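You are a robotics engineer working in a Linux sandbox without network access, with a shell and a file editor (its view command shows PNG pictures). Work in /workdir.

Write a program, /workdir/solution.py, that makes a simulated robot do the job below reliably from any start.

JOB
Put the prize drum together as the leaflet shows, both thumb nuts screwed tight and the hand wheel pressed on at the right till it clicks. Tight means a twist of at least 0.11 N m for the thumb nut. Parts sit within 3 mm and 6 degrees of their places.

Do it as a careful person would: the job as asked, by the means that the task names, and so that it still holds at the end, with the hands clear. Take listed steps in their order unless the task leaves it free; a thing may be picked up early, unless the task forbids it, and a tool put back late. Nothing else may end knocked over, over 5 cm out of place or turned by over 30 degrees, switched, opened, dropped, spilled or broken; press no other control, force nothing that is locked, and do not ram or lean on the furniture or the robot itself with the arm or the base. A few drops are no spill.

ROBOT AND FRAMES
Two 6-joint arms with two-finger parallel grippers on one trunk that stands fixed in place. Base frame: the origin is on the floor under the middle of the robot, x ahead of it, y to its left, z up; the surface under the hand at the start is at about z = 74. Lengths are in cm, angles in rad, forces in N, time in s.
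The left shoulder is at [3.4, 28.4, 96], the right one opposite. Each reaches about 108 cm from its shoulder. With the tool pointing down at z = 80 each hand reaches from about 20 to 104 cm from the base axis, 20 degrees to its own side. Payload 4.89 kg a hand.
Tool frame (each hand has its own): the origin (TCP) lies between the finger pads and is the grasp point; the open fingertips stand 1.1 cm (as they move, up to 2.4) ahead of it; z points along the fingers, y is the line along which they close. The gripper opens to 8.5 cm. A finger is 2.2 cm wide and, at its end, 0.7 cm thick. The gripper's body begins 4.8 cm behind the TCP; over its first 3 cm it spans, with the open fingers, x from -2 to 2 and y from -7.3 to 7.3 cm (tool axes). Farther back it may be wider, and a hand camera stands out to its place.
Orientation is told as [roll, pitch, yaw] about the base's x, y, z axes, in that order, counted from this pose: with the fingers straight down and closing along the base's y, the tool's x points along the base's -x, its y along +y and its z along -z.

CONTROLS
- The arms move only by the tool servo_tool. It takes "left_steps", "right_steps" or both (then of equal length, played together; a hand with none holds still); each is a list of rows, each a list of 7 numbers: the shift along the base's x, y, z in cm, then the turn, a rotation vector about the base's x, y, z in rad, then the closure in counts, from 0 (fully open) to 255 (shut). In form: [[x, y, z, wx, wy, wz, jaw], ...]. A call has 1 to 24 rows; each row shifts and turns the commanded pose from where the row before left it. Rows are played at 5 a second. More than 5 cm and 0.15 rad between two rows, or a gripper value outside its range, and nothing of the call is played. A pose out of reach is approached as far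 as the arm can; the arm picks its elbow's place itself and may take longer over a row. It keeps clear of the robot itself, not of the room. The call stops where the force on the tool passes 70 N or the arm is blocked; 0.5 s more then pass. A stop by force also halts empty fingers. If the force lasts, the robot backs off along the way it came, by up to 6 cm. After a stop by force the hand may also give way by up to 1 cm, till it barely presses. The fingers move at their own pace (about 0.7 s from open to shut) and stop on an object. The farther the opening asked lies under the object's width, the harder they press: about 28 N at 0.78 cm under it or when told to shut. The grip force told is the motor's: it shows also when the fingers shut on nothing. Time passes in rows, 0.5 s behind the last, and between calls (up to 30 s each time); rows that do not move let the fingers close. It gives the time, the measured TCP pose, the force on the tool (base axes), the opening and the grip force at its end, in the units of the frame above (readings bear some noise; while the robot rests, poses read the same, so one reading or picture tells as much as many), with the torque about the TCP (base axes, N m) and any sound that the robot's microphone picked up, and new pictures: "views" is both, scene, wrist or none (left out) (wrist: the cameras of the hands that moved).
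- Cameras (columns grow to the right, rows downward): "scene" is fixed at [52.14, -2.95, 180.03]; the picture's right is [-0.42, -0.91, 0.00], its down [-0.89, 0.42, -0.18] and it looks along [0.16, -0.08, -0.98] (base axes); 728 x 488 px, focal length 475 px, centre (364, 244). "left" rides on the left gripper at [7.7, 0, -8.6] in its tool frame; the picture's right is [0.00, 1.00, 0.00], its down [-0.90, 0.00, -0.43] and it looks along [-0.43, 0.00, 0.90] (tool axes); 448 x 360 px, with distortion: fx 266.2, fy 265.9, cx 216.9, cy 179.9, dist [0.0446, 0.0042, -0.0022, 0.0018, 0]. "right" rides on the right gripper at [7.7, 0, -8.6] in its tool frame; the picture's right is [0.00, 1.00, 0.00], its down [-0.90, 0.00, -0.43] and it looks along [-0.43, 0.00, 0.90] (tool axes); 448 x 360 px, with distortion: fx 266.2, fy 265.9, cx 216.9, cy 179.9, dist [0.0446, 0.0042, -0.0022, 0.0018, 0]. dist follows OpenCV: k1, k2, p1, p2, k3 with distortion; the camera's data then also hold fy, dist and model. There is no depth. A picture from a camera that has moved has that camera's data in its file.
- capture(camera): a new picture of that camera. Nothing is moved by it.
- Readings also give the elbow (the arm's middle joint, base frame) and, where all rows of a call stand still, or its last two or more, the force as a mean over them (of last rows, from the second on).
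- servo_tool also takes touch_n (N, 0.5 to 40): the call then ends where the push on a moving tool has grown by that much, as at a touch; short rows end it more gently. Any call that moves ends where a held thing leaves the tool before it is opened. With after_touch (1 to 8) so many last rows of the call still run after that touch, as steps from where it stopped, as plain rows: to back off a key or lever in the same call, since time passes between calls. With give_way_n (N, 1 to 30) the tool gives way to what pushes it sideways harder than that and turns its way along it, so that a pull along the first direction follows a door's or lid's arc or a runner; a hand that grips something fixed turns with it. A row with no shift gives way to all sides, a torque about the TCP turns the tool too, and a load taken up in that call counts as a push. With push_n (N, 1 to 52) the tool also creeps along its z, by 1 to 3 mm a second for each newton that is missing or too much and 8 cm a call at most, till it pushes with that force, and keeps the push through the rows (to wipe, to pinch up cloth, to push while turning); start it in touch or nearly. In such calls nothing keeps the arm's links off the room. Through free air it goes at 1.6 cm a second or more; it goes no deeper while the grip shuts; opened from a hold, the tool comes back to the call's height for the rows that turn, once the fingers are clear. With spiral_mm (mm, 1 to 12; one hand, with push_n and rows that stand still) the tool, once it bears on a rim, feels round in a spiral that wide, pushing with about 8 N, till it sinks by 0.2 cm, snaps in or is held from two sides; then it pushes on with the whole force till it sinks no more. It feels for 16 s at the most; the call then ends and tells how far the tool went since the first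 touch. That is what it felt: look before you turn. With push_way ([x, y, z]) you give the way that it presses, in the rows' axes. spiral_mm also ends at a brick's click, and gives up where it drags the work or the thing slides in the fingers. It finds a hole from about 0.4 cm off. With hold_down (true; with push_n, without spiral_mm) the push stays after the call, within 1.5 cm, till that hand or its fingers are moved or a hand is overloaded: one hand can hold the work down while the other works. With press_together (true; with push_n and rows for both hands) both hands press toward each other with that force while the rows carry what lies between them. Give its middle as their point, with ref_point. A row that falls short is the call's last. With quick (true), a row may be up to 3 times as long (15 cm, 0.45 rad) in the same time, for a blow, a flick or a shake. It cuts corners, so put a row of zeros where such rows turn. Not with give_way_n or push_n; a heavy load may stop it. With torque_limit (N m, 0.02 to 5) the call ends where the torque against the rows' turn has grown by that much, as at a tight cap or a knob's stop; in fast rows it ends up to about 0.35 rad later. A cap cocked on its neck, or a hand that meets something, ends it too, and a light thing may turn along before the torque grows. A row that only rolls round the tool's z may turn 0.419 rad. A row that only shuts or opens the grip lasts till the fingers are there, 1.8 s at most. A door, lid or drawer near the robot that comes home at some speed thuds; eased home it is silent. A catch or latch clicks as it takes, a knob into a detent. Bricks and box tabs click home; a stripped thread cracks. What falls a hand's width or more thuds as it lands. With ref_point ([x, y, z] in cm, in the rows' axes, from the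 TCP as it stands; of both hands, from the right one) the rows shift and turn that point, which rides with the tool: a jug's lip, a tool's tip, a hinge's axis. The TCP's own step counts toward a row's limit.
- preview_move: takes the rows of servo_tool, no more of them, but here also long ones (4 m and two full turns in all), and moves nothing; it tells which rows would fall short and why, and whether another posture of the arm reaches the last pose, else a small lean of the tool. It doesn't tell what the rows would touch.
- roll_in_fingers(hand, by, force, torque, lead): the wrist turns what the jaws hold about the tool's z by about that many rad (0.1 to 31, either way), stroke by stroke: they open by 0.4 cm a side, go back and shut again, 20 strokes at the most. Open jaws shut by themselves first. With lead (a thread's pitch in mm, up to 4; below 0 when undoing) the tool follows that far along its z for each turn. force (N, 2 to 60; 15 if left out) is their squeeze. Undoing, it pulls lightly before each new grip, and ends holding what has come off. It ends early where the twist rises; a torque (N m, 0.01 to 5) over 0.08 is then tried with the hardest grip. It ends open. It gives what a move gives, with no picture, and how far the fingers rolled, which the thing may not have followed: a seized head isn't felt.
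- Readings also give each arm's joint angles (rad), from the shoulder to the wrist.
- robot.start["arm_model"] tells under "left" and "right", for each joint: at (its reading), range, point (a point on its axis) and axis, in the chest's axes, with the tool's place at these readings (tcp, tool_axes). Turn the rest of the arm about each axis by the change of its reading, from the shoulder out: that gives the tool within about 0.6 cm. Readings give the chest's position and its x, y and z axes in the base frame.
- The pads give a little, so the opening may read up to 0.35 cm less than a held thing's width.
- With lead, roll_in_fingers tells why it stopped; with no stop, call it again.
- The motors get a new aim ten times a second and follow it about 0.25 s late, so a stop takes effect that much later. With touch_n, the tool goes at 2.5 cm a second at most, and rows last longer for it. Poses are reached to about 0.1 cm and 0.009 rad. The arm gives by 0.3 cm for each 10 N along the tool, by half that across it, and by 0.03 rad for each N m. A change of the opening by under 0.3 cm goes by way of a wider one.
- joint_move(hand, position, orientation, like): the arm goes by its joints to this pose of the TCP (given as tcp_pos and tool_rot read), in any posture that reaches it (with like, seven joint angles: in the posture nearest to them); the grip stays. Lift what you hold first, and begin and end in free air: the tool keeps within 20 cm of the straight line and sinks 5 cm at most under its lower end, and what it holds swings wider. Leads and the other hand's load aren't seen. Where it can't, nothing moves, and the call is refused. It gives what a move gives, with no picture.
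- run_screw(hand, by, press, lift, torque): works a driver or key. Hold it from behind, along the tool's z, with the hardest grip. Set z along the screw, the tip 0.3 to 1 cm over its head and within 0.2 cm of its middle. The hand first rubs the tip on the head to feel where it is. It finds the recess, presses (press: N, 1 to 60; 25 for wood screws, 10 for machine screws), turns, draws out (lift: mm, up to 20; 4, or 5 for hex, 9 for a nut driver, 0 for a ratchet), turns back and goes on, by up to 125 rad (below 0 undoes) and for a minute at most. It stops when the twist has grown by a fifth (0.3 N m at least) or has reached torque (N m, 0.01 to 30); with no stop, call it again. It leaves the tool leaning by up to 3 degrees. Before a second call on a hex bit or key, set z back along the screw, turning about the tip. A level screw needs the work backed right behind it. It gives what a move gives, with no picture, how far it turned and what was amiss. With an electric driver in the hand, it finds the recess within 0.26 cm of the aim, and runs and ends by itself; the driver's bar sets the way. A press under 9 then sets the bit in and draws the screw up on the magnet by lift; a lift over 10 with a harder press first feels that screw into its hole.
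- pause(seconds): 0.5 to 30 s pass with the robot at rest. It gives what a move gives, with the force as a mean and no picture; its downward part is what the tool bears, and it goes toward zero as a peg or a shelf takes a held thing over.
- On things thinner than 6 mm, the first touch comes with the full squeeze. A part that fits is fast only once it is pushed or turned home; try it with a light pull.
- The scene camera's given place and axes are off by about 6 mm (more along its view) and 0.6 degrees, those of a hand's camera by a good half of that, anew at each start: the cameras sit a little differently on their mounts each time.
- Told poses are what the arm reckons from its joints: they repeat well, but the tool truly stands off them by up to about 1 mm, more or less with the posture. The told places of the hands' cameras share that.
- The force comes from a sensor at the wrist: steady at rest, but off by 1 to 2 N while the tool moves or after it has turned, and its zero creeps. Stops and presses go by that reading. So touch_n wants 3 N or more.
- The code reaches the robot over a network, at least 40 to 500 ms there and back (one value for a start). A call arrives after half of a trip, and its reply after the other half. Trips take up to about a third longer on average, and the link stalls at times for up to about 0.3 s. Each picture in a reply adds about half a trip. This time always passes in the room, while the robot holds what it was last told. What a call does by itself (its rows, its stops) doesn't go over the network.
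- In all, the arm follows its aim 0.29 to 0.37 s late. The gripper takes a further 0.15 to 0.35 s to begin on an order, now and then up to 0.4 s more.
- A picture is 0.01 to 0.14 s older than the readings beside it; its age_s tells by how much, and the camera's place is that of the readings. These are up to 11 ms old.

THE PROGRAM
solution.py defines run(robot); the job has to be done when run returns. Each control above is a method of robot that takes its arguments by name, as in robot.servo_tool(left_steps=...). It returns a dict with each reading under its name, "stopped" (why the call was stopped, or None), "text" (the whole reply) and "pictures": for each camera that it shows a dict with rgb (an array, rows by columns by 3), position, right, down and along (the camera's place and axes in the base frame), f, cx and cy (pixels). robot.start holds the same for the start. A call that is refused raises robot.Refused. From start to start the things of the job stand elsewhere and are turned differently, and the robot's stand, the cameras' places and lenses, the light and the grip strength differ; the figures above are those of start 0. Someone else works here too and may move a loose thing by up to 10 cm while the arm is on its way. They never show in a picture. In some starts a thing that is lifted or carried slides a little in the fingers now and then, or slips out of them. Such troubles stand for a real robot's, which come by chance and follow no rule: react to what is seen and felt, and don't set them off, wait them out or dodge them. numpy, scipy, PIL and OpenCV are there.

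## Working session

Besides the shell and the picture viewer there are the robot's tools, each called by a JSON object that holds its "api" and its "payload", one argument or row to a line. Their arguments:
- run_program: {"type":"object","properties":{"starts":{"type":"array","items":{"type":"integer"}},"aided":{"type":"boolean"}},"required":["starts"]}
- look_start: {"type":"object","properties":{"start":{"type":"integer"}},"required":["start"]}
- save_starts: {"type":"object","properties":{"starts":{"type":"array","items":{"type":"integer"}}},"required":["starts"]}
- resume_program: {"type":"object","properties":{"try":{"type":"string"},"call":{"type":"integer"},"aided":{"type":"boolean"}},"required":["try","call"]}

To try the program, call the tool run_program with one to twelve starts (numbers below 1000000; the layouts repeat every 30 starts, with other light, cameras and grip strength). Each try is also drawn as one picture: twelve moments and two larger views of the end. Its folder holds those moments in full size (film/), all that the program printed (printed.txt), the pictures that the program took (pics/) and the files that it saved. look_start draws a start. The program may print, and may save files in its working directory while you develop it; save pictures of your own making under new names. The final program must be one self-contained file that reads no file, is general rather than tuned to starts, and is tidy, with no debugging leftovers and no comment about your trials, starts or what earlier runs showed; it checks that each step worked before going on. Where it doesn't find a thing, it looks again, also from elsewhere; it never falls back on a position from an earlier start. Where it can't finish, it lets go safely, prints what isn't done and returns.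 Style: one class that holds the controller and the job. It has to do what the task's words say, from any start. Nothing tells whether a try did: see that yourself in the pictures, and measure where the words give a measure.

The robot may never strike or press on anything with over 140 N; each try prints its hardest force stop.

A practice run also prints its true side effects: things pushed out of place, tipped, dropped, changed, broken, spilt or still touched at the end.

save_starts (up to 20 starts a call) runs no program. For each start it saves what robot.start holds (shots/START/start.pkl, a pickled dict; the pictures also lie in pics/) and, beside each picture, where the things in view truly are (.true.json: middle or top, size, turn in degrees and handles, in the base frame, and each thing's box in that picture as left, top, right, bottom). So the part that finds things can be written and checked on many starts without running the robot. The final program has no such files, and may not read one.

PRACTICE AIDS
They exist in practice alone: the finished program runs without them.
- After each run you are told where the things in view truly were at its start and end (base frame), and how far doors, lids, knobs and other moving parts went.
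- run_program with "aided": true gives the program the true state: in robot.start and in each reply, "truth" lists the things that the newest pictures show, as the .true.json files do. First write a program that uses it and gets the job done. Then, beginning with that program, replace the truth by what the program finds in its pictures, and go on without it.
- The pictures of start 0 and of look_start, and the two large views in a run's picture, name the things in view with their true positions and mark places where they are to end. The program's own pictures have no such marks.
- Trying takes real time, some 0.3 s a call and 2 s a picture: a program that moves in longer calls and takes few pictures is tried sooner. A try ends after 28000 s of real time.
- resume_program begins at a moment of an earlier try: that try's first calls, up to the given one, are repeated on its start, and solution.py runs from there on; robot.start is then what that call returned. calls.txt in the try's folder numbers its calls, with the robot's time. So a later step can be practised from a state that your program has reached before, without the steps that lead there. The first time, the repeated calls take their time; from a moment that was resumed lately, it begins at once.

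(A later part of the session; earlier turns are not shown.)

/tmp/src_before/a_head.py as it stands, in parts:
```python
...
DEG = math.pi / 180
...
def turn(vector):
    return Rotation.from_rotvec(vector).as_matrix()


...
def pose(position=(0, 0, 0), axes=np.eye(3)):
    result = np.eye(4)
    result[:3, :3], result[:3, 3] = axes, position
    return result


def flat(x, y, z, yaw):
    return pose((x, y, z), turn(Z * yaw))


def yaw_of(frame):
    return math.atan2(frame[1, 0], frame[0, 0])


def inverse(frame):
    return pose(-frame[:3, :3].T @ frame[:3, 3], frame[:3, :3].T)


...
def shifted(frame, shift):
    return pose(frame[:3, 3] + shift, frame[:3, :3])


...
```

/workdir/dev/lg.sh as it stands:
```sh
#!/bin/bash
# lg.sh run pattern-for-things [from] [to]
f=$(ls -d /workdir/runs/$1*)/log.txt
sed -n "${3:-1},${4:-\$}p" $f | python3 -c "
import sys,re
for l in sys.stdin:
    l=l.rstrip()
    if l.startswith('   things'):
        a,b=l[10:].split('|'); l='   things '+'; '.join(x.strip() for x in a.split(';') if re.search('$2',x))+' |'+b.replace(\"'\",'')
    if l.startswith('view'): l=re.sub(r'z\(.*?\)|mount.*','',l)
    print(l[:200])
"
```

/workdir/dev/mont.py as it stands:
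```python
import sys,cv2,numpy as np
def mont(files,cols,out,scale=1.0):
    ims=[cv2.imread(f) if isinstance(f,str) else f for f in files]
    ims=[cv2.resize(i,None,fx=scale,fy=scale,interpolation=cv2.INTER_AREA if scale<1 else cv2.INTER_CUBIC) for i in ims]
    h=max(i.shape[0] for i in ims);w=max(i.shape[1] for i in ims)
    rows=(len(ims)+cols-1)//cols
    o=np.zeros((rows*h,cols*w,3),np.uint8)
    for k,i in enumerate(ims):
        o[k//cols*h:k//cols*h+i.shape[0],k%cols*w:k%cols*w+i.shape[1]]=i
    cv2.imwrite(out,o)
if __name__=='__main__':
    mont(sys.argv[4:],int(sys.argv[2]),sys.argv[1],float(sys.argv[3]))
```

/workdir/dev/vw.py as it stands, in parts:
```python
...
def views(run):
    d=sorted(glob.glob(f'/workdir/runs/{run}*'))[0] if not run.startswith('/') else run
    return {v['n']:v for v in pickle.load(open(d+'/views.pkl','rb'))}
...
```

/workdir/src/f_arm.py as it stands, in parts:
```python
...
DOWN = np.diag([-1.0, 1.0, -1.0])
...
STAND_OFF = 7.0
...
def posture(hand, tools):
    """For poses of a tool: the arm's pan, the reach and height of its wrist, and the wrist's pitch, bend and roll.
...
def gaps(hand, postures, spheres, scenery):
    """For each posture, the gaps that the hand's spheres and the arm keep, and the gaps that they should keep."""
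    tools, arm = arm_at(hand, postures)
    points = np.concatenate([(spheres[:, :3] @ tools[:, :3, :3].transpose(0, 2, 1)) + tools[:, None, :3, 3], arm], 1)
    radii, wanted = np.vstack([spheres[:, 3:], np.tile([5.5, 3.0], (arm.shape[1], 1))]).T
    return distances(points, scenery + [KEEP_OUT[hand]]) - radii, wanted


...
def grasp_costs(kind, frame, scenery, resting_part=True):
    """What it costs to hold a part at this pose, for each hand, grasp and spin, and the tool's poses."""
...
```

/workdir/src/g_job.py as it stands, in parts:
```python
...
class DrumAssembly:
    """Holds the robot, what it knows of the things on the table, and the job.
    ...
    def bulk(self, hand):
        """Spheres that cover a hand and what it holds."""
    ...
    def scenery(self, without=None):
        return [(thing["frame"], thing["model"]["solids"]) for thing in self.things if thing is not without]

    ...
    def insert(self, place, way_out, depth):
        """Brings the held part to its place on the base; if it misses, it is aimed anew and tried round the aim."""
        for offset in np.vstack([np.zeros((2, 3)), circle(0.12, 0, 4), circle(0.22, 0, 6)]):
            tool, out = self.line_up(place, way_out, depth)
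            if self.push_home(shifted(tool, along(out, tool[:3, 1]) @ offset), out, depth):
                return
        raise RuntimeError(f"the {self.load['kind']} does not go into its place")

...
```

{"api": "run_program", "payload": {
  "starts": [141,142,143,144,145,146],
  "aided": true
}}

```text
start 141: the program ran to its end; ended at 1740 s after 789 calls; force stops 0; side effects: drum wheel on the floor; picture: runs/027_start141/film.png
truly, at the start (base frame, cm): drum base middle [61.0, -15.8, 75.4], turned 118.0 degrees; drum post middle [65.0, 13.7, 80.9], turned 1.0 degrees; drum post middle [74.0, 13.9, 80.9], turned 1.0 degrees; prize drum middle [69.5, -44.1, 79.6], turned 154.0 degrees; catch dish middle [58.8, 3.5, 75.1], turned 154.0 degrees; thumb nut middle [64.9, 17.7, 75.7], turned -180.0 degrees; thumb nut middle [56.6, 14.9, 75.7], turned -58.0 degrees; hand wheel middle [49.4, -36.9, 75.4], turned -171.0 degrees; drum post tray middle [67.4, 19.2, 75.2], turned -89.0 degrees; drum wheel tray middle [65.0, -43.5, 74.7], turned -90.0 degrees
truly, at the end (base frame, cm): drum base middle [61.0, -15.8, 75.4], turned 118.0 degrees; drum post middle [61.6, -23.2, 80.9], turned 119.0 degrees; drum post middle [55.2, -11.2, 80.9], turned -62.0 degrees; prize drum middle [57.8, -16.2, 85.3], turned 28.0 degrees; catch dish middle [65.6, -13.3, 77.3], turned 156.0 degrees; thumb nut middle [55.2, -11.2, 87.0], turned -175.0 degrees; thumb nut middle [61.6, -23.2, 87.0], turned -111.0 degrees
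Setback with the dish in the recess: the fingers missed the dish.
Setback with the right post in its socket: the post has slipped in the fingers.
Setback with the left post in its socket: let go on purpose.
recovered post after 1
Setback with the right thumb nut screwed tight: let go on purpose.
Setback with the right thumb nut screwed tight: the nut is not where it was.
recovered nut after 2
Setback with the left thumb nut screwed tight: let go on purpose.
recovered nut after 1
Setback with the hand wheel pressed on: let go on purpose.
Giving up: no wheel is to be seen on the table.
Not done: the hand wheel pressed on.

start 142: the program ran to its end; ended at 1415 s after 603 calls; force stops 0; side effects: none; picture: runs/027_start142/film.png
truly, at the start (base frame, cm): drum base middle [55.6, -6.3, 75.4], turned -16.0 degrees; drum post middle [60.4, 17.7, 80.9], turned 22.0 degrees; drum post middle [68.8, 21.1, 80.9], turned 22.0 degrees; prize drum middle [65.2, -36.3, 79.6], turned 144.0 degrees; catch dish middle [52.8, 25.0, 75.9], turned 8.0 degrees; thumb nut middle [67.5, 32.8, 75.7], turned -12.0 degrees; thumb nut middle [58.9, 29.1, 75.7], turned 118.0 degrees; drum wheel tray middle [60.7, -36.0, 74.7], turned -86.0 degrees; drum post tray middle [60.7, 23.7, 75.2], turned -68.0 degrees; prize drum leaflet middle [94.7, -6.0, 87.3], turned -97.0 degrees
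truly, at the end (base frame, cm): drum base middle [55.6, -6.3, 75.4], turned -16.0 degrees; drum post middle [63.0, -5.4, 80.9], turned -16.0 degrees; drum post middle [50.0, -1.5, 81.0], turned -16.0 degrees; prize drum middle [57.4, -3.7, 85.3], turned 74.0 degrees; catch dish middle [54.1, -11.3, 77.3], turned 0.0 degrees; thumb nut middle [49.9, -1.5, 87.0], turned -93.0 degrees; thumb nut middle [63.0, -5.4, 87.0], turned 119.0 degrees; hand wheel middle [66.4, -6.3, 85.3], turned 73.0 degrees; drum wheel tray middle [60.7, -36.0, 74.7], turned -86.0 degrees
Setback with the right post in its socket: let go on purpose.
recovered post after 1
Setback with the left post in its socket: let go on purpose.
recovered post after 1
Setback with the left thumb nut screwed tight: let go on purpose.
recovered nut after 1
Setback with the hand wheel pressed on: let go on purpose.
recovered wheel after 1
The prize drum is put together.

start 143: the program ran to its end; ended at 1236 s after 508 calls; force stops 0; side effects: none; picture: runs/027_start143/film.png
truly, at the start (base frame, cm): drum base middle [82.1, -17.8, 75.4], turned -84.0 degrees; drum post middle [72.1, 5.4, 80.9], turned 9.0 degrees; drum post middle [81.0, 6.9, 80.9], turned 9.0 degrees; prize drum middle [79.3, -45.7, 79.6], turned 168.0 degrees; catch dish middle [65.5, -11.1, 75.1], turned 131.0 degrees; thumb nut middle [88.4, 15.4, 74.9], turned -127.0 degrees; thumb nut middle [70.1, 19.8, 75.7], turned -52.0 degrees; hand wheel middle [61.0, -50.8, 75.4], turned -117.0 degrees; drum wheel tray middle [74.8, -46.2, 74.7], turned -76.0 degrees; drum post tray middle [73.7, 11.2, 75.2], turned -81.0 degrees
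truly, at the end (base frame, cm): drum base middle [82.1, -17.8, 75.4], turned -84.0 degrees; drum post middle [84.4, -10.8, 80.9], turned 96.0 degrees; prize drum middle [96.7, -14.9, 79.4], turned -120.0 degrees; catch dish middle [76.9, -18.4, 77.3], turned 137.0 degrees; thumb nut middle [88.4, 15.4, 74.9], turned -127.0 degrees; thumb nut middle [70.1, 19.8, 75.7], turned -52.0 degrees; prize drum leaflet middle [111.1, -16.2, 87.3], turned -84.0 degrees; drum post tray middle [73.7, 11.2, 75.2], turned -81.0 degrees; drum wheel tray middle [74.8, -46.2, 74.7], turned -76.0 degrees
Setback with the right post in its socket: let go on purpose.
recovered post after 1
Setback with the drum in the posts' slots: let go on purpose.
Setback with the drum in the posts' slots: the drum is not where it was.
Setback with the drum in the posts' slots: the drum is not where it was.
Setback with the drum in the posts' slots: the drum is not where it was.
Setback with the drum in the posts' slots: the drum is not where it was.
CUT OFF by the dev hook

start 144: the program ran to its end; ended at 1215 s after 454 calls; force stops 0; side effects: none; picture: runs/027_start144/film.png
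truly, at the start (base frame, cm): drum base middle [77.6, -10.9, 75.4], turned 152.0 degrees; drum post middle [64.7, 21.0, 80.9], turned -8.0 degrees; drum post middle [73.6, 19.7, 80.9], turned -8.0 degrees; prize drum middle [77.3, -40.9, 79.6], turned 152.0 degrees; catch dish middle [58.6, -14.1, 75.1], turned 49.0 degrees; thumb nut middle [86.4, 27.6, 74.9], turned 173.0 degrees; thumb nut middle [68.7, 34.1, 75.7], turned -75.0 degrees; hand wheel middle [59.6, -22.2, 75.4], turned -123.0 degrees; drum post tray middle [68.0, 26.1, 75.2], turned -98.0 degrees; drum wheel tray middle [72.8, -40.1, 74.7], turned -92.0 degrees
truly, at the end (base frame, cm): drum base middle [77.6, -10.9, 75.4], turned 152.0 degrees; drum post middle [93.6, -3.2, 74.8], turned -121.0 degrees; drum post middle [70.1, -10.4, 80.9], turned -28.0 degrees; prize drum middle [77.3, -40.9, 79.6], turned 152.0 degrees; catch dish middle [79.9, -6.3, 77.3], turned 56.0 degrees; thumb nut middle [86.4, 27.6, 74.9], turned 173.0 degrees; thumb nut middle [68.7, 34.1, 75.7], turned -75.0 degrees; hand wheel middle [59.6, -22.2, 75.4], turned -123.0 degrees; prize drum leaflet middle [104.5, -8.5, 87.3], turned -93.0 degrees; drum post tray middle [68.0, 26.1, 75.2], turned -98.0 degrees
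Setback with the dish in the recess: let go on purpose.
recovered dish after 1
Setback with the left post in its socket: let go on purpose.
Setback with the left post in its socket: the post is not to be seen well from close by.
Setback with the left post in its socket: the post is not to be seen well from close by.
Setback with the left post in its socket: the post is not to be seen well from close by.
Setback with the left post in its socket: the post is not to be seen well from close by.
CUT OFF by the dev hook

start 145: the program ran to its end; ended at 1379 s after 561 calls; force stops 0; side effects: none; picture: runs/027_start145/film.png
truly, at the start (base frame, cm): drum base middle [71.7, -10.6, 75.4], turned 89.0 degrees; drum post middle [69.5, 11.7, 80.9], turned 2.0 degrees; drum post middle [78.5, 11.9, 80.9], turned 2.0 degrees; prize drum middle [75.2, -47.4, 79.6], turned 148.0 degrees; catch dish middle [55.9, -5.5, 75.1], turned 119.0 degrees; thumb nut middle [70.9, 20.0, 75.7], turned 18.0 degrees; thumb nut middle [63.7, 8.9, 75.7], turned -166.0 degrees; hand wheel middle [57.0, -19.0, 75.4], turned -92.0 degrees; drum wheel tray middle [70.8, -46.4, 74.7], turned -95.0 degrees; drum post tray middle [71.9, 17.2, 75.2], turned -88.0 degrees
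truly, at the end (base frame, cm): drum base middle [71.7, -10.6, 75.4], turned 89.0 degrees; drum post middle [68.6, -17.4, 81.0], turned -91.0 degrees; drum post middle [68.8, -3.7, 80.9], turned 89.0 degrees; prize drum middle [68.7, -9.7, 85.3], turned 179.0 degrees; catch dish middle [76.9, -10.7, 77.3], turned 118.0 degrees; thumb nut middle [68.6, -17.5, 87.0], turned -91.0 degrees; thumb nut middle [68.8, -3.7, 87.0], turned -132.0 degrees; hand wheel middle [68.9, -0.3, 85.3], turned 179.0 degrees
Setback with the right post in its socket: let go on purpose.
recovered post after 1
Setback with the left post in its socket: let go on purpose.
recovered post after 1
Setback with the left thumb nut screwed tight: let go on purpose.
recovered nut after 1
Setback with the hand wheel pressed on: let go on purpose.
recovered wheel after 1
The prize drum is put together.

start 146: the program ran to its end; ended at 971 s after 308 calls; force stops 0; side effects: none; picture: runs/027_start146/film.png
truly, at the start (base frame, cm): drum base middle [73.7, -17.4, 75.4], turned -85.0 degrees; drum post middle [62.7, 13.9, 80.9], turned 7.0 degrees; drum post middle [71.6, 15.0, 80.9], turned 7.0 degrees; prize drum middle [68.7, -45.1, 79.6], turned 144.0 degrees; catch dish middle [58.3, -2.9, 75.1], turned 43.0 degrees; thumb nut middle [66.2, 28.2, 75.7], turned -146.0 degrees; thumb nut middle [52.4, 27.1, 75.7], turned 86.0 degrees; hand wheel middle [54.8, -39.5, 76.2], turned -178.0 degrees; drum post tray middle [64.5, 19.7, 75.2], turned -83.0 degrees; drum wheel tray middle [64.4, -43.9, 74.7], turned -97.0 degrees
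truly, at the end (base frame, cm): drum base middle [73.7, -17.4, 75.4], turned -85.0 degrees; drum post middle [77.3, -23.9, 80.9], turned -84.0 degrees; drum post middle [75.4, -5.2, 83.6], turned -59.0 degrees; prize drum middle [68.7, -45.1, 79.6], turned 144.0 degrees; catch dish middle [68.5, -17.9, 77.3], turned 49.0 degrees; thumb nut middle [85.3, 8.5, 77.0], turned 148.0 degrees; thumb nut middle [78.8, 16.1, 76.1], turned 19.0 degrees; hand wheel middle [54.8, -39.5, 76.2], turned -178.0 degrees; drum wheel tray middle [64.4, -43.9, 74.7], turned -97.0 degrees
Setback with the right post in its socket: let go on purpose.
recovered post after 1
Setback with the left post in its socket: let go on purpose.
Setback with the left post in its socket: the post is not where it was.
Setback with the left post in its socket: the post is not where it was.
Giving up: no post is to be seen on the table.
Not done: the left post in its socket, the drum in the posts' slots, the right thumb nut screwed tight, the left thumb nut screwed tight, the hand wheel pressed on.
```

```bash
cd /workdir && n=$(grep -n "DROP drum" runs/027_start143/log.txt | cut -d: -f1); dev/lg.sh 027_start143 'drum' $n $((n+70)) | cut -c1-190
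```

```text
DROP drum (87.29 -19.71 101.00)z(-0.01 -0.00 -1.00)y-174
!! travel c181 let go on purpose
view 24 scene c187 t443
   things drum(95.6 -14.1 79.3) p95 y-17 m0.88 s0.63 | missing []
view 25 right c192 t461 (76.34 -47.18 101.55)y135 
   things  | missing []
view 26 right c197 t471 (82.47 -19.63 101.47)y90 
   things drum(95.3 -14.4 79.1) p84 y72 m0.94 s0.58 | missing []
view 27 right c202 t484 (73.85 9.66 101.55)y75 
   things  | missing []
   truth base(82.1 -17.8 75.4) t0; post(85.7 -24.3 80.9) t0; post(84.4 -10.8 80.9) t0; drum(96.7 -14.9 79.4) t78; dish(76.9 -18.4 77.3) t0; nut(88.4 15.4 74.9) t0; nut(70.1 19.8 75.7) t0; wh
view 28 right c207 t493 (84.19 -20.45 102.69)y75 
   refind base (81.99 -17.72 73.87)z(0.00 -0.00 1.00)y-85 moved (0.06 0.03 -0.03) (0.1 -0.1 -0.0) m0.98 s0.76 L361
   refind sits (84.58 -17.42 85.23)z(0.09 -1.00 -0.00)y5 moved (-0.45 0.07 -0.09) (0.0 -0.2 7.2) m0.08 s0.15 L379
     rejected foreseen drum (84.6 -17.4 85.2) p90 m0.08 s0.15
  sits drum False
=== mount drum c207 t493 cpu 142
  plan drum 1.1 right 5.0 (94.73 -15.15 82.31)z(0.18 0.21 -0.96)y-106
view 29 right c213 t507 (93.47 -16.62 89.04)y-106 
     rejected foreseen drum (94.9 -14.2 79.0) p89 m0.66 s0.35
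   things  | missing [drum]
!! approach c213 the drum is not where it was
view 30 scene c219 t528
   things drum(95.6 -14.1 79.4) p95 y-104 m0.87 s0.64 | missing []
view 31 right c221 t544 (76.32 -47.23 101.49)y135 
   things  | missing []
view 32 right c226 t553 (82.50 -19.65 101.48)y90 
   things drum(95.4 -14.4 79.0) p83 y72 m0.96 s0.60 | missing []
view 33 right c231 t571 (73.90 9.75 101.54)y75 
   things  | missing []
   truth base(82.1 -17.8 75.4) t0; post(85.7 -24.3 80.9) t0; post(84.4 -10.8 80.9) t0; drum(96.7 -14.9 79.4) t78; dish(76.9 -18.4 77.3) t0; nut(88.4 15.4 74.9) t0; nut(70.1 19.8 75.7) t0; wh
view 34 right c236 t581 (84.23 -20.44 102.68)y75 
   refind base (81.97 -17.73 73.89)z(0.01 -0.00 1.00)y-85 moved (0.01 0.02 -0.01) (0.0 -0.1 -0.1) m0.97 s0.76 L364
   refind sits (84.55 -17.38 85.25)z(0.09 -1.00 -0.01)y5 moved (-0.45 0.07 -0.15) (0.3 -0.2 7.2) m0.08 s0.15 L379
     rejected foreseen drum (84.6 -17.4 85.3) p91 m0.08 s0.15
  sits drum False
=== mount drum c236 t581 cpu 176
view 35 right c241 t592 (85.18 -20.32 104.08)y-150 
   things drum(95.4 -14.5 78.9) p85 y75 m0.83 s0.51 | missing []
view 36 right c246 t608 (57.21 -59.43 101.49)y-165 
   things  | missing []
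view 37 right c251 t618 (57.22 -34.40 101.49)y-165 
   things  | missing []
view 38 right c256 t627 (57.20 -9.46 101.52)y-165 
   things  | missing []
view 39 left c262 t641 (57.27 14.99 101.52)y-180 
   things  | missing []
view 40 left c267 t648 (57.29 34.95 101.57)y-180 
   things  | missing []
view 41 right c276 t664 (80.09 -59.98 101.20)y180 
   things  | missing []
view 42 right c281 t672 (80.14 -34.92 101.13)y180 
   things  | missing []
view 43 right c286 t686 (84.39 -12.16 101.55)y75 
   things drum(95.5 -14.4 79.0) p83 y71 m1.00 s0.65 | missing []
view 44 left c296 t711 (80.32 16.31 101.25)y165 
   things  | missing []
view 45 left c301 t720 (80.27 36.17 101.18)y165 
   things  | missing []
  plan drum 2.5 right 5.0 (94.78 -15.14 82.26)z(0.20 0.21 -0.96)y-107
view 46 right c311 t742 (93.46 -16.62 89.04)y-108 
     rejected foreseen drum (95.1 -14.3 78.8) p89 m0.65 s0.30
     rejected  drum (95.0 -14.3 79.0) p88 m0.71 s0.38
   things  | missing [drum]
!! approach c311 the drum is not where it was
view 47 scene c315 t762
   things drum(95.7 -14.0 78.7) p86 y72 m0.87 s0.59 | missing []
view 48 right c320 t781 (76.33 -47.19 101.48)y135 
   things  | missing []
view 49 right c325 t791 (82.49 -19.72 101.53)y90 
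   things drum(95.5 -14.4 79.0) p83 y72 m0.97 s0.60 | missing []
```

```bash
cd /workdir && n=$(grep -n "DROP post" runs/027_start144/log.txt | cut -d: -f1); dev/lg.sh 027_start144 'post' $n $((n+75)) | grep -v rejected | cut -c1-190
```

```text
DROP post (80.73 -4.78 90.78)z(0.00 -0.00 -1.00)y159
!! travel c166 let go on purpose
view 21 scene c172 t395
   things post(93.7 -0.7 74.8) r0/90 y7 m1.10 s0.93 | missing []
view 22 right c177 t417 (74.73 -38.51 101.59)y165 
   things  | missing []
view 23 right c182 t438 (78.08 -10.88 101.59)y105 
   things post(93.5 -3.4 74.8) r0/90 y-21 m1.14 s0.89 | missing []
view 24 left c190 t457 (70.16 28.92 101.61)y180 
   things  | missing []
   truth base(77.6 -10.9 75.4) t0; post(93.6 -3.2 74.8) t90; post(70.1 -10.4 80.9) t0; drum(77.3 -40.9 79.6) t90; dish(79.9 -6.3 77.3) t0; nut(86.4 27.6 74.9) t0; nut(68.7 34.1 75.7) t0; whe
view 25 right c200 t475 (80.49 -16.95 98.51)y-180 
   refind base (77.78 -10.95 73.92)z(-0.01 0.01 1.00)y153 moved (0.26 0.23 0.01) (0.0 -0.2 0.1) m1.23 s0.80 L334
   refind sits (82.71 -16.96 74.76)z(-0.01 -0.00 1.00)y153 moved (-0.34 0.11 -0.03) (-0.5 0.2 0.0) m-0.07 s0.16 L126
  sits post False
=== mount post c200 t475 cpu 149
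  plan post 26.1 left 6.92 (92.93 1.63 76.51)z(0.43 -0.25 -0.87)y150 ROUGH
view 26 left c209 t500 (89.89 3.42 82.50)y150 
   things post(93.8 -3.2 74.8) r0/90 y-29 m1.21 s0.84 | missing []
  plan post 28.3 left 6.92 (92.86 1.97 76.17)z(0.61 -0.35 -0.71)y-30 ROUGH
view 27 left c215 t517 (88.59 4.45 81.14)y-30 
   things post(93.6 -3.1 74.8) r0/90 y41 m1.28 s0.87 | missing []
  plan post 25.7 left 6.92 (93.01 1.93 76.53)z(0.43 -0.25 -0.87)y150 ROUGH
view 28 left c221 t534 (89.93 3.65 82.64)y150 
   things post(93.8 -3.3 74.8) r0/90 y-40 m1.21 s0.86 | missing []
  plan post 28.4 left 6.92 (92.87 1.93 76.18)z(0.61 -0.35 -0.71)y-30 ROUGH
view 29 left c227 t551 (88.57 4.42 81.08)y-30 
   things post(93.6 -3.1 74.8) r0/90 y39 m1.28 s0.87 | missing []
  plan post 25.7 left 6.92 (93.02 1.93 76.53)z(0.43 -0.25 -0.87)y150 ROUGH
view 30 left c233 t568 (89.98 3.56 82.60)y150 
   things post(93.9 -3.3 74.8) r0/90 y-46 m1.21 s0.85 | missing []
  plan post 28.5 left 6.92 (92.89 1.92 76.17)z(0.61 -0.35 -0.71)y-30 ROUGH
view 31 left c239 t584 (88.59 4.41 81.10)y-30 
   things post(93.7 -3.1 74.8) r0/90 y36 m1.29 s0.88 | missing []
!! approach c239 the post is not to be seen well from close by
view 32 scene c245 t598
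   things post(93.7 -0.7 74.8) r0/90 y7 m1.11 s0.98 | missing []
view 33 right c250 t625 (74.75 -38.53 101.61)y165 
   things  | missing []
view 34 right c255 t646 (78.00 -10.86 101.56)y105 
   things post(93.5 -3.3 74.8) r0/90 y-17 m1.16 s0.90 | missing []
view 35 left c265 t666 (70.18 28.87 101.65)y-180 
   things  | missing []
   truth base(77.6 -10.9 75.4) t0; post(93.6 -3.2 74.8) t90; post(70.1 -10.4 80.9) t0; drum(77.3 -40.9 79.6) t90; dish(79.9 -6.3 77.3) t0; nut(86.4 27.6 74.9) t0; nut(68.7 34.1 75.7) t0; whe
view 36 right c275 t685 (80.51 -16.87 98.49)y180 
   refind base (77.78 -10.93 73.92)z(-0.00 0.00 1.00)y152 moved (0.31 0.22 -0.00) (0.0 -0.3 0.2) m1.25 s0.78 L337
   refind sits (82.74 -16.96 74.78)z(-0.00 -0.01 1.00)y153 moved (-0.44 0.12 0.01) (-0.5 -0.5 0.6) m-0.04 s0.13 L126
  sits post False
=== mount post c275 t685 cpu 221
  plan post 26.0 left 6.92 (92.92 1.66 76.51)z(0.43 -0.25 -0.87)y150 ROUGH
view 37 left c286 t712 (89.89 3.37 82.53)y150 
   things post(93.8 -3.3 74.8) r0/90 y-38 m1.22 s0.84 | missing []
  plan post 29.3 left 6.92 (92.85 1.94 76.18)z(0.61 -0.35 -0.71)y-30 ROUGH
view 38 left c292 t729 (88.60 4.50 81.16)y-29 
   things post(93.6 -3.1 74.8) r0/90 y35 m1.28 s0.89 | missing []
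  plan post 25.6 left 6.92 (93.01 1.92 76.54)z(0.43 -0.25 -0.87)y150 ROUGH
view 39 left c298 t747 (90.05 3.70 82.60)y150 
   things post(93.8 -3.3 74.8) r0/90 y-20 m1.21 s0.83 | missing []
  plan post 29.3 left 6.92 (92.86 1.93 76.19)z(0.61 -0.35 -0.71)y-30 ROUGH
view 40 left c304 t764 (88.65 4.41 81.19)y-30 
   things post(93.7 -3.1 74.8) r0/90 y40 m1.29 s0.87 | missing []
  plan post 25.8 left 6.92 (93.04 1.92 76.54)z(0.43 -0.25 -0.87)y150 ROUGH
view 41 left c308 t780 (90.01 3.67 82.62)y150 
   things post(93.9 -3.3 74.8) r0/90 y-49 m1.21 s0.84 | missing []
```

```bash
cd /workdir && n=$(grep -n "DROP post" runs/027_start146/log.txt | tail -1 | cut -d: -f1); dev/lg.sh 027_start146 'post' $n $((n+75)) | cut -c1-190; grep truth runs/027_start146/log.txt | cut -c1-300; grep "DROP wheel" -A2 runs/027_start141/log.txt;  grep truth runs/027_start141/log.txt | tail -1 | cut -c1-330
```

```text
DROP post (76.16 -8.76 90.57)z(0.07 -0.23 -0.97)y107
!! travel c157 let go on purpose
view 21 scene c163 t396
     rejected foreseen tray (66.5 16.7 74.0) r0/0 m0.27 s0.16
     rejected foreseen rack (67.0 12.3 74.0) r0/0 m0.18 s0.29
     rejected foreseen post (71.8 1.3 80.8) r0/0 m0.13 s0.36
     rejected foreseen post (76.9 -5.5 80.8) r0/0 m0.16 s0.76
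     rejected foreseen nut (63.9 26.8 74.9) r0/0 m0.07 s0.09
     rejected foreseen nut (54.3 26.6 74.9) r0/0 m0.08 s0.08
     rejected  nut (71.0 -42.1 76.1) r90/0 m0.75 s0.70
   things  | missing [post]
view 22 right c168 t425 (67.98 -45.45 101.54)y-180 
     rejected  post (66.6 -23.6 75.1) r90/0 m0.83 s0.66
   things  | missing [post]
view 23 right c173 t445 (75.83 -20.43 101.50)y120 
     rejected foreseen post (77.4 -6.3 80.8) r0/0 m0.11 s0.27
   things  | missing [post]
view 24 right c178 t468 (77.76 -0.47 101.55)y90 
     rejected foreseen post (70.6 1.6 80.8) r0/0 m0.22 s0.25
     rejected foreseen nut (75.6 0.5 76.1) r90/0 m0.17 s0.39
   things post(74.8 -5.5 80.8) r0/0 y117 m0.52 s0.63 | missing []
   truth base(73.7 -17.4 75.4) t0; post(77.3 -23.9 80.9) t0; post(75.4 -5.2 83.6) t10; drum(68.7 -45.1 79.6) t90; dish(68.5 -17.9 77.3) t0; nut(85.3 8.5 77.0) t6; nut(78.8 16.1 76.1) t6; whe
view 25 right c183 t488 (77.68 -12.98 98.33)y120 
   refind base (73.80 -17.41 73.99)z(-0.00 -0.00 1.00)y-85 moved (0.01 -0.03 -0.00) (0.0 -0.1 0.0) m0.97 s0.78 L355
   refind sits (76.66 -10.20 74.81)z(-0.00 -0.00 1.00)y-85 moved (-0.12 0.53 0.00) (-0.0 -0.0 0.1) m0.02 s0.13 L90
     rejected foreseen post (76.6 -10.2 80.8) p0 m0.02 s0.13
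  sits post False
=== mount post c183 t488 cpu 182
  plan post 0.6 right 2.2 (74.79 -5.50 84.09)z(-0.00 -0.00 -1.00)y117
view 26 right c188 t495 (74.77 -5.54 91.12)y118 
     rejected foreseen post (75.4 -5.8 77.4) p89 m0.48 s0.37
     rejected foreseen post (71.2 1.5 80.8) r0/0 m0.34 s0.44
     rejected foreseen post (76.2 -6.0 80.8) r0/0 m0.36 s0.45
   things  | missing [post]
!! approach c188 the post is not where it was
view 27 scene c194 t525
     rejected foreseen post (74.7 -6.2 80.8) r0/0 m0.33 s0.52
     rejected foreseen post (71.8 1.2 80.8) r0/0 m0.15 s0.34
     rejected foreseen post (76.9 -5.7 80.8) r0/0 m0.18 s0.77
   things  | missing [post]
view 28 right c199 t553 (67.89 -45.49 101.61)y180 
     rejected  post (66.6 -23.5 75.1) r90/0 m0.85 s0.63
   things  | missing [post]
view 29 right c203 t575 (75.81 -20.45 101.55)y120 
     rejected foreseen post (75.5 -3.1 80.8) r0/0 m0.65 s0.46
     rejected foreseen post (76.0 -7.2 80.8) r0/0 m0.22 s0.23
   things post(77.5 -24.7 82.8) r0/14 y97 m0.57 s0.68 | missing [nut]
view 30 right c207 t600 (77.82 -0.45 101.53)y90 
   things  | missing []
   truth base(73.7 -17.4 75.4) t0; post(77.3 -23.9 80.9) t0; post(75.4 -5.2 83.6) t10; drum(68.7 -45.1 79.6) t90; dish(68.5 -17.9 77.3) t0; nut(85.3 8.5 77.0) t6; nut(78.8 16.1 76.1) t6; whe
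view 31 right c212 t608 (77.63 -12.94 98.39)y120 
   refind base (73.76 -17.43 73.99)z(-0.00 0.00 1.00)y-85 moved (-0.02 -0.06 -0.01) (0.0 -0.1 -0.2) m1.01 s0.76 L285
   refind sits (76.45 -10.10 74.79)z(-0.01 0.00 1.00)y-85 moved (-0.26 0.35 -0.00) (0.2 -0.0 -0.2) m0.04 s0.22 L89
     rejected foreseen post (76.4 -10.1 80.8) p0 m0.04 s0.22
  sits post False
=== mount post c212 t608 cpu 259
  plan post 0.9 right 2.2 (77.31 -23.93 86.01)z(0.06 -0.24 -0.97)y-83
view 32 right c218 t620 (76.90 -22.29 92.79)y-84 
     rejected foreseen post (76.4 -26.4 77.9) r90/0 m0.63 s0.57
   things  | missing [post]
!! approach c218 the post is not where it was
view 33 scene c223 t647
     rejected foreseen post (77.5 -24.1 82.8) r0/0 m0.28 s0.66
     rejected foreseen post (71.8 1.3 80.8) r0/0 m0.14 s0.34
     rejected foreseen post (76.8 -6.4 80.8) r0/0 m0.27 s0.63
     rejected  nut (71.0 -42.2 76.1) r90/0 m0.73 s0.66
   things  | missing [post]
view 34 right c228 t678 (67.90 -45.48 101.65)y180 
     rejected  post (66.6 -23.6 75.1) r90/0 m0.85 s0.64
   things  | missing [post]
view 35 right c231 t698 (75.82 -20.45 101.56)y120 
     rejected foreseen post (77.3 -6.5 80.8) r0/0 m0.10 s0.24
     rejected  nut (76.1 2.2 76.1) r90/0 m0.76 s0.54
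   things post(77.5 -24.6 82.8) r0/14 y97 m0.54 s0.72 | missing [nut]
view 36 right c236 t723 (77.85 -0.46 101.56)y90 
     rejected foreseen post (70.6 1.4 80.8) r0/0 m0.25 s0.30
   truth base(73.7 -17.4 75.4) t0; post(62.7 13.9 80.9) t0; post(71.6 15.0 80.9) t0; drum(68.7 -45.1 79.6) t90; dish(58.3 -2.9 75.1) t0; nut(66.2 28.2 75.7) t0; nut(52.4 27.1 75.7) t0; wheel(54.8 -39.5 76.2) t0
   truth base(73.7 -17.4 75.4) t0; post(75.0 -11.0 82.9) t0; post(71.6 15.0 80.9) t0; drum(68.7 -45.1 79.6) t90; dish(68.5 -17.9 77.3) t0; nut(66.2 28.2 75.7) t0; nut(52.4 27.1 75.7) t0; wheel(54.8 -39.5 76.2) t0
   truth base(73.7 -17.4 75.4) t0; post(77.3 -23.9 80.9) t0; post(75.4 -5.2 83.6) t10; drum(68.7 -45.1 79.6) t90; dish(68.5 -17.9 77.3) t0; nut(85.3 8.5 77.0) t6; nut(78.8 16.1 76.1) t6; wheel(54.8 -39.5 76.2) t0
   truth base(73.7 -17.4 75.4) t0; post(77.3 -23.9 80.9) t0; post(75.4 -5.2 83.6) t10; drum(68.7 -45.1 79.6) t90; dish(68.5 -17.9 77.3) t0; nut(85.3 8.5 77.0) t6; nut(78.8 16.1 76.1) t6; wheel(54.8 -39.5 76.2) t0
   truth base(73.7 -17.4 75.4) t0; post(77.3 -23.9 80.9) t0; post(75.4 -5.2 83.6) t10; drum(68.7 -45.1 79.6) t90; dish(68.5 -17.9 77.3) t0; nut(85.3 8.5 77.0) t6; nut(78.8 16.1 76.1) t6; wheel(54.8 -39.5 76.2) t0
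DROP wheel (53.87 -15.12 99.13)z(-0.02 -0.63 -0.77)y144
    c695 r  (53.08 -9.74 100.78) F(-1.6 4.1 0.9) w 8.53 heard: thud, thud
!! travel c696 let go on purpose
   truth base(61.0 -15.8 75.4) t0; post(61.6 -23.2 80.9) t0; post(55.2 -11.2 80.9) t0; drum(57.8 -16.2 85.3) t90; dish(65.6 -13.3 77.3) t0; nut(55.2 -11.2 87.0) t0; nut(61.6 -23.2 87.0) t0; wheel(-175.3 -148.5 1.6) t56
```

```bash
cd /workdir && n=$(grep -n "DROP post" runs/027_start146/log.txt | tail -1 | cut -d: -f1); dev/lg.sh 027_start146 'post|rack' $((n-12)) $((n+1)) | cut -c1-190; grep -n "^ *14[0-9]\|^ *15[0-9]" runs/027_start146/calls.txt | cut -c1-260 | head -20;  python dev/vw.py 027_start146 20,21,24,26 1.3
```

```text
    c127 r 12 (77.32 -23.90 84.17) F(0.7 -0.8 1.2) w 2.2 stopped in row 18 (right hand): touch
  push post True (77.37 -23.85 84.15)z(-0.00 0.00 -1.00)y96 err (-0.05 -0.05 0.02)
view 19 right c133 t340 (77.40 -23.86 91.13)y96 
   refind base (73.70 -17.42 74.03)z(-0.00 0.00 1.00)y-84 moved (0.01 -0.02 0.03) (-0.0 -0.0 -0.1) m1.57 s0.88 L224
   refind sits (77.37 -23.96 74.91)z(-0.00 0.01 1.00)y-84 moved (0.04 -0.02 0.07) (0.1 -0.3 0.5) m0.95 s0.89 L182
  sits post True
=== mount post c133 t340 cpu 115
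  plan post 1.2 left 2.2 (71.64 14.89 84.08)z(0.26 0.02 -0.97)y-174
view 20 left c143 t360 (69.83 14.75 90.84)y-174 
   things post(71.7 15.0 80.8) r0/0 y-180 m0.80 s0.68 | missing []
  plan post 0.4 left 2.2 (71.63 14.98 84.09)z(0.26 -0.00 -0.97)y-180
    c148 l 5 (71.67 15.04 84.00) F(0.5 0.3 0.3) w 3.84
DROP post (76.16 -8.76 90.57)z(0.07 -0.23 -0.97)y107
!! travel c157 let go on purpose
140:140 356.7 s servo_tool
141:141 357.7 s servo_tool
142:142 358.6 s servo_tool
143:143 359.8 s servo_tool
144:144 362.9 s servo_tool
145:145 363.9 s servo_tool
146:146 364.8 s servo_tool
147:147 365.8 s servo_tool
148:148 370.1 s servo_tool
149:149 371.1 s servo_tool
150:150 372.1 s servo_tool
151:151 373.0 s servo_tool
152:152 374.4 s servo_tool
153:153 376.2 s servo_tool
154:154 377.1 s servo_tool
155:155 378.1 s servo_tool
156:156 382.3 s servo_tool
157:157 383.6 s servo_tool
158:158 389.2 s servo_tool
159:159 393.0 s servo_tool
```

View /workdir/v/m.png

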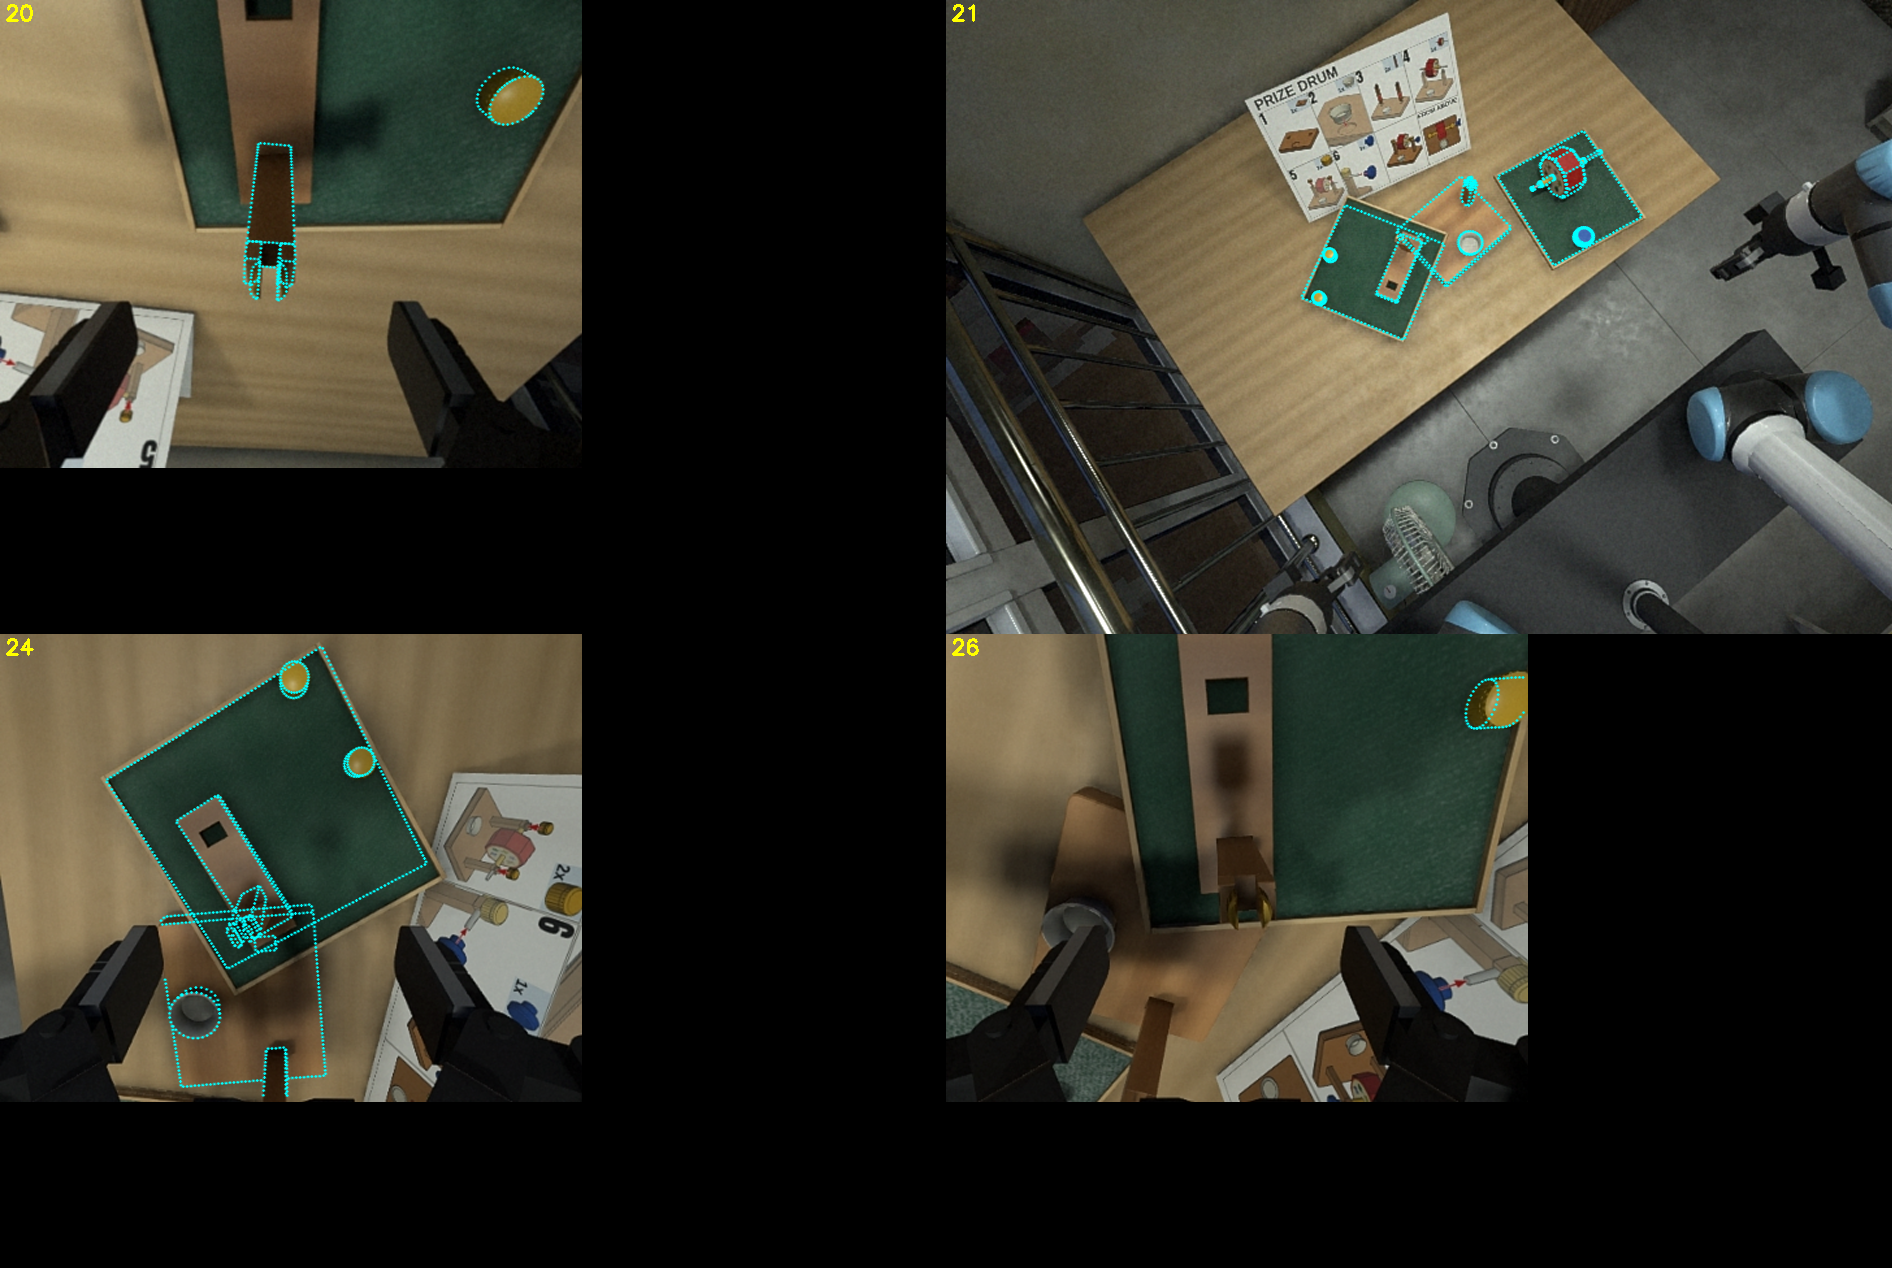

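```bash
cd /workdir && cat > /tmp/q.py <<'E'
import sys; sys.path.insert(0,'/workdir/dev')
from sv import *
V=views('027_start146'); v=V[21]; things=v['things']
for t in V[20]['things']: print(t['kind'],t['frame'][:3,3],t['frame'][:3,2])
post=[f for m,f in V[20]['fits'] if len(m['solids'])==5][0]; print(post)
J=DrumAssembly.__new__(DrumAssembly); J.things=[t for t in V[20]['things'] if t['kind']!='post']; J.readings={'left_gripper_width':2.2}
tool=post@flat(0,0,0,0)@pose(9*Z,turn(Y*15*DEG)@DOWN)@pose(-0.3*Z)
for tool in grasp_costs('post',post,J.scenery())[1].reshape(-1,4,4):
    if np.linalg.norm(tool[:3,3]-[71.63,14.98,84.09])<0.1 and tool[0,2]>0.2 and abs(abs(yaw_of(tool))-math.pi)<0.2:
        J.load=dict(kind='post',held=inverse(tool)@post)
        ways = np.array([[shifted(tool, rise * Z) for rise in (2, 3, 4)],[shifted(tool, 0.6 * Z) @ pose(-back * Z) for back in (0, STAND_OFF / 2, STAND_OFF)]])
        print(tool[:3,3],[gaps('left', posture('left', way), J.bulk('left'), J.scenery())[0].min(1) for way in ways])
E
python /tmp/q.py; ls runs/027_start146; sed -n 1,3p runs/027_start146/calls.txt
```

```text
leaflet [ 99.94 -13.95  73.99] [0.   0.01 1.  ]
tray [ 64.36 -43.88  74.04] [-0. -0.  1.]
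tray [64.59 19.55 73.94] [-0.  0.  1.]
base [ 73.7  -17.42  74.  ] [0. 0. 1.]
rack [67.23 14.33 74.81] [-0.  0.  1.]
post [71.71 14.87 74.79] [0. 0. 1.]
drum [ 68.94 -43.97  79.63] [-0.13 -0.99 -0.  ]
wheel [ 54.77 -39.42  74.84] [ 0. -0.  1.]
nut [52.53 27.02 74.81] [ 0. -0.  1.]
nut [66.32 28.15 74.8 ] [-0. -0.  1.]
[[-1.    0.01  0.   71.7 ]
 [-0.01 -1.    0.   14.95]
 [ 0.    0.    1.   74.8 ]
 [ 0.    0.    0.    1.  ]]
[71.56 14.98 84.06] [array([0.39, 1.39, 2.39]), array([0.  , 2.02, 5.05])]
[71.63 14.98 84.09] [array([0.39, 1.39, 2.39]), array([0.  , 2.37, 5.75])]
calls.txt
film
film.png
log.txt
pics
printed.txt
solution.py
views.pkl
1 4.3 s servo_tool
2 7.7 s servo_tool
3 8.6 s servo_tool
```

```bash
cd /workdir && cat > solution.py <<'E'
import numpy as np
def run(robot):
    def go(rows, tag, **k):
        r = robot.servo_tool(left_steps=rows, **k)
        print(tag, r["left_tcp_pos"], r["left_contact_force"], r["left_ft_torque"], r["left_gripper_width"], r["stopped"])
        return r
    s = robot.start; print(s["left_tcp_pos"], s["left_gripper_width"], s["left_contact_force"])
    go([[0]*6+[255]], "shut"); go([[0]*6+[255]]*3, "rest")
    for i in range(2):
        go([[0,0,0.8,0,0,0,255]]*5+[[0]*6+[255]]*2, "up", views="scene")
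        go([[0,0,-0.8,0,0,0,255]]*5+[[0]*6+[255]]*2, "down")
    go([[0,0,0.4,0,0,0,255]]*10, "up touch", touch_n=3)
E
```

```text
(no output)
```

{"api": "resume_program", "payload": {
  "try": "027_start146",
  "call": 150,
  "aided": true
}}

```text
start 146: the program ran to its end; ended at 386 s after 7 calls; force stops 0; side effects: drum post1 is still touched; picture: runs/028_start146/film.png
truly, at the start (base frame, cm): drum base middle [73.7, -17.4, 75.4], turned -85.0 degrees; drum post middle [62.7, 13.9, 80.9], turned 7.0 degrees; drum post middle [71.6, 15.0, 80.9], turned 7.0 degrees; prize drum middle [68.7, -45.1, 79.6], turned 144.0 degrees; catch dish middle [58.3, -2.9, 75.1], turned 43.0 degrees; thumb nut middle [66.2, 28.2, 75.7], turned -146.0 degrees; thumb nut middle [52.4, 27.1, 75.7], turned 86.0 degrees; hand wheel middle [54.8, -39.5, 76.2], turned -178.0 degrees; drum post tray middle [64.5, 19.7, 75.2], turned -83.0 degrees; drum wheel tray middle [64.4, -43.9, 74.7], turned -97.0 degrees
truly, at the end (base frame, cm): drum base middle [73.7, -17.4, 75.4], turned -85.0 degrees; drum post middle [77.3, -23.9, 80.9], turned -84.0 degrees; drum post middle [71.6, 14.9, 85.6], turned 0.0 degrees; prize drum middle [68.7, -45.1, 79.6], turned 144.0 degrees; catch dish middle [68.5, -17.9, 77.3], turned 49.0 degrees; thumb nut middle [67.3, 28.4, 75.7], turned -148.0 degrees; thumb nut middle [54.1, 28.1, 75.7], turned 80.0 degrees; hand wheel middle [54.8, -39.5, 76.2], turned -178.0 degrees; drum post tray middle [65.2, 19.9, 75.2], turned -88.0 degrees; prize drum leaflet middle [98.5, -13.5, 87.3], turned -95.0 degrees; drum wheel tray middle [64.4, -43.9, 74.7], turned -97.0 degrees
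[71.67, 15.03, 84.11] 3.84 [0.5, 0.2, -0.3]
shut [71.62, 14.99, 84.12] [0.6, 2.4, 2.8] [0.12, -0.04, 0.16] 2.24 None
rest [71.62, 14.98, 84.12] [0.9, 2.3, 2.8] [0.12, -0.01, 0.17] 2.24 None
up [71.64, 14.96, 88.08] [0.1, 0.0, -3.9] [-0.09, 0.04, 0.08] 2.24 None
down [71.79, 14.91, 85.05] [0.0, 0.4, 18.3] [0.25, 0.09, 0.0] 2.2 None
up [71.65, 15.04, 88.11] [0.3, -0.2, -0.5] [0.02, 0.04, 0.0] 2.2 None
down [71.71, 14.99, 85.03] [-1.6, 0.7, 18.3] [0.14, 0.12, 0.02] 2.2 None
up touch [71.64, 15.02, 88.08] [-0.4, 0.0, -0.9] [0.0, -0.08, -0.02] 2.2 None
```

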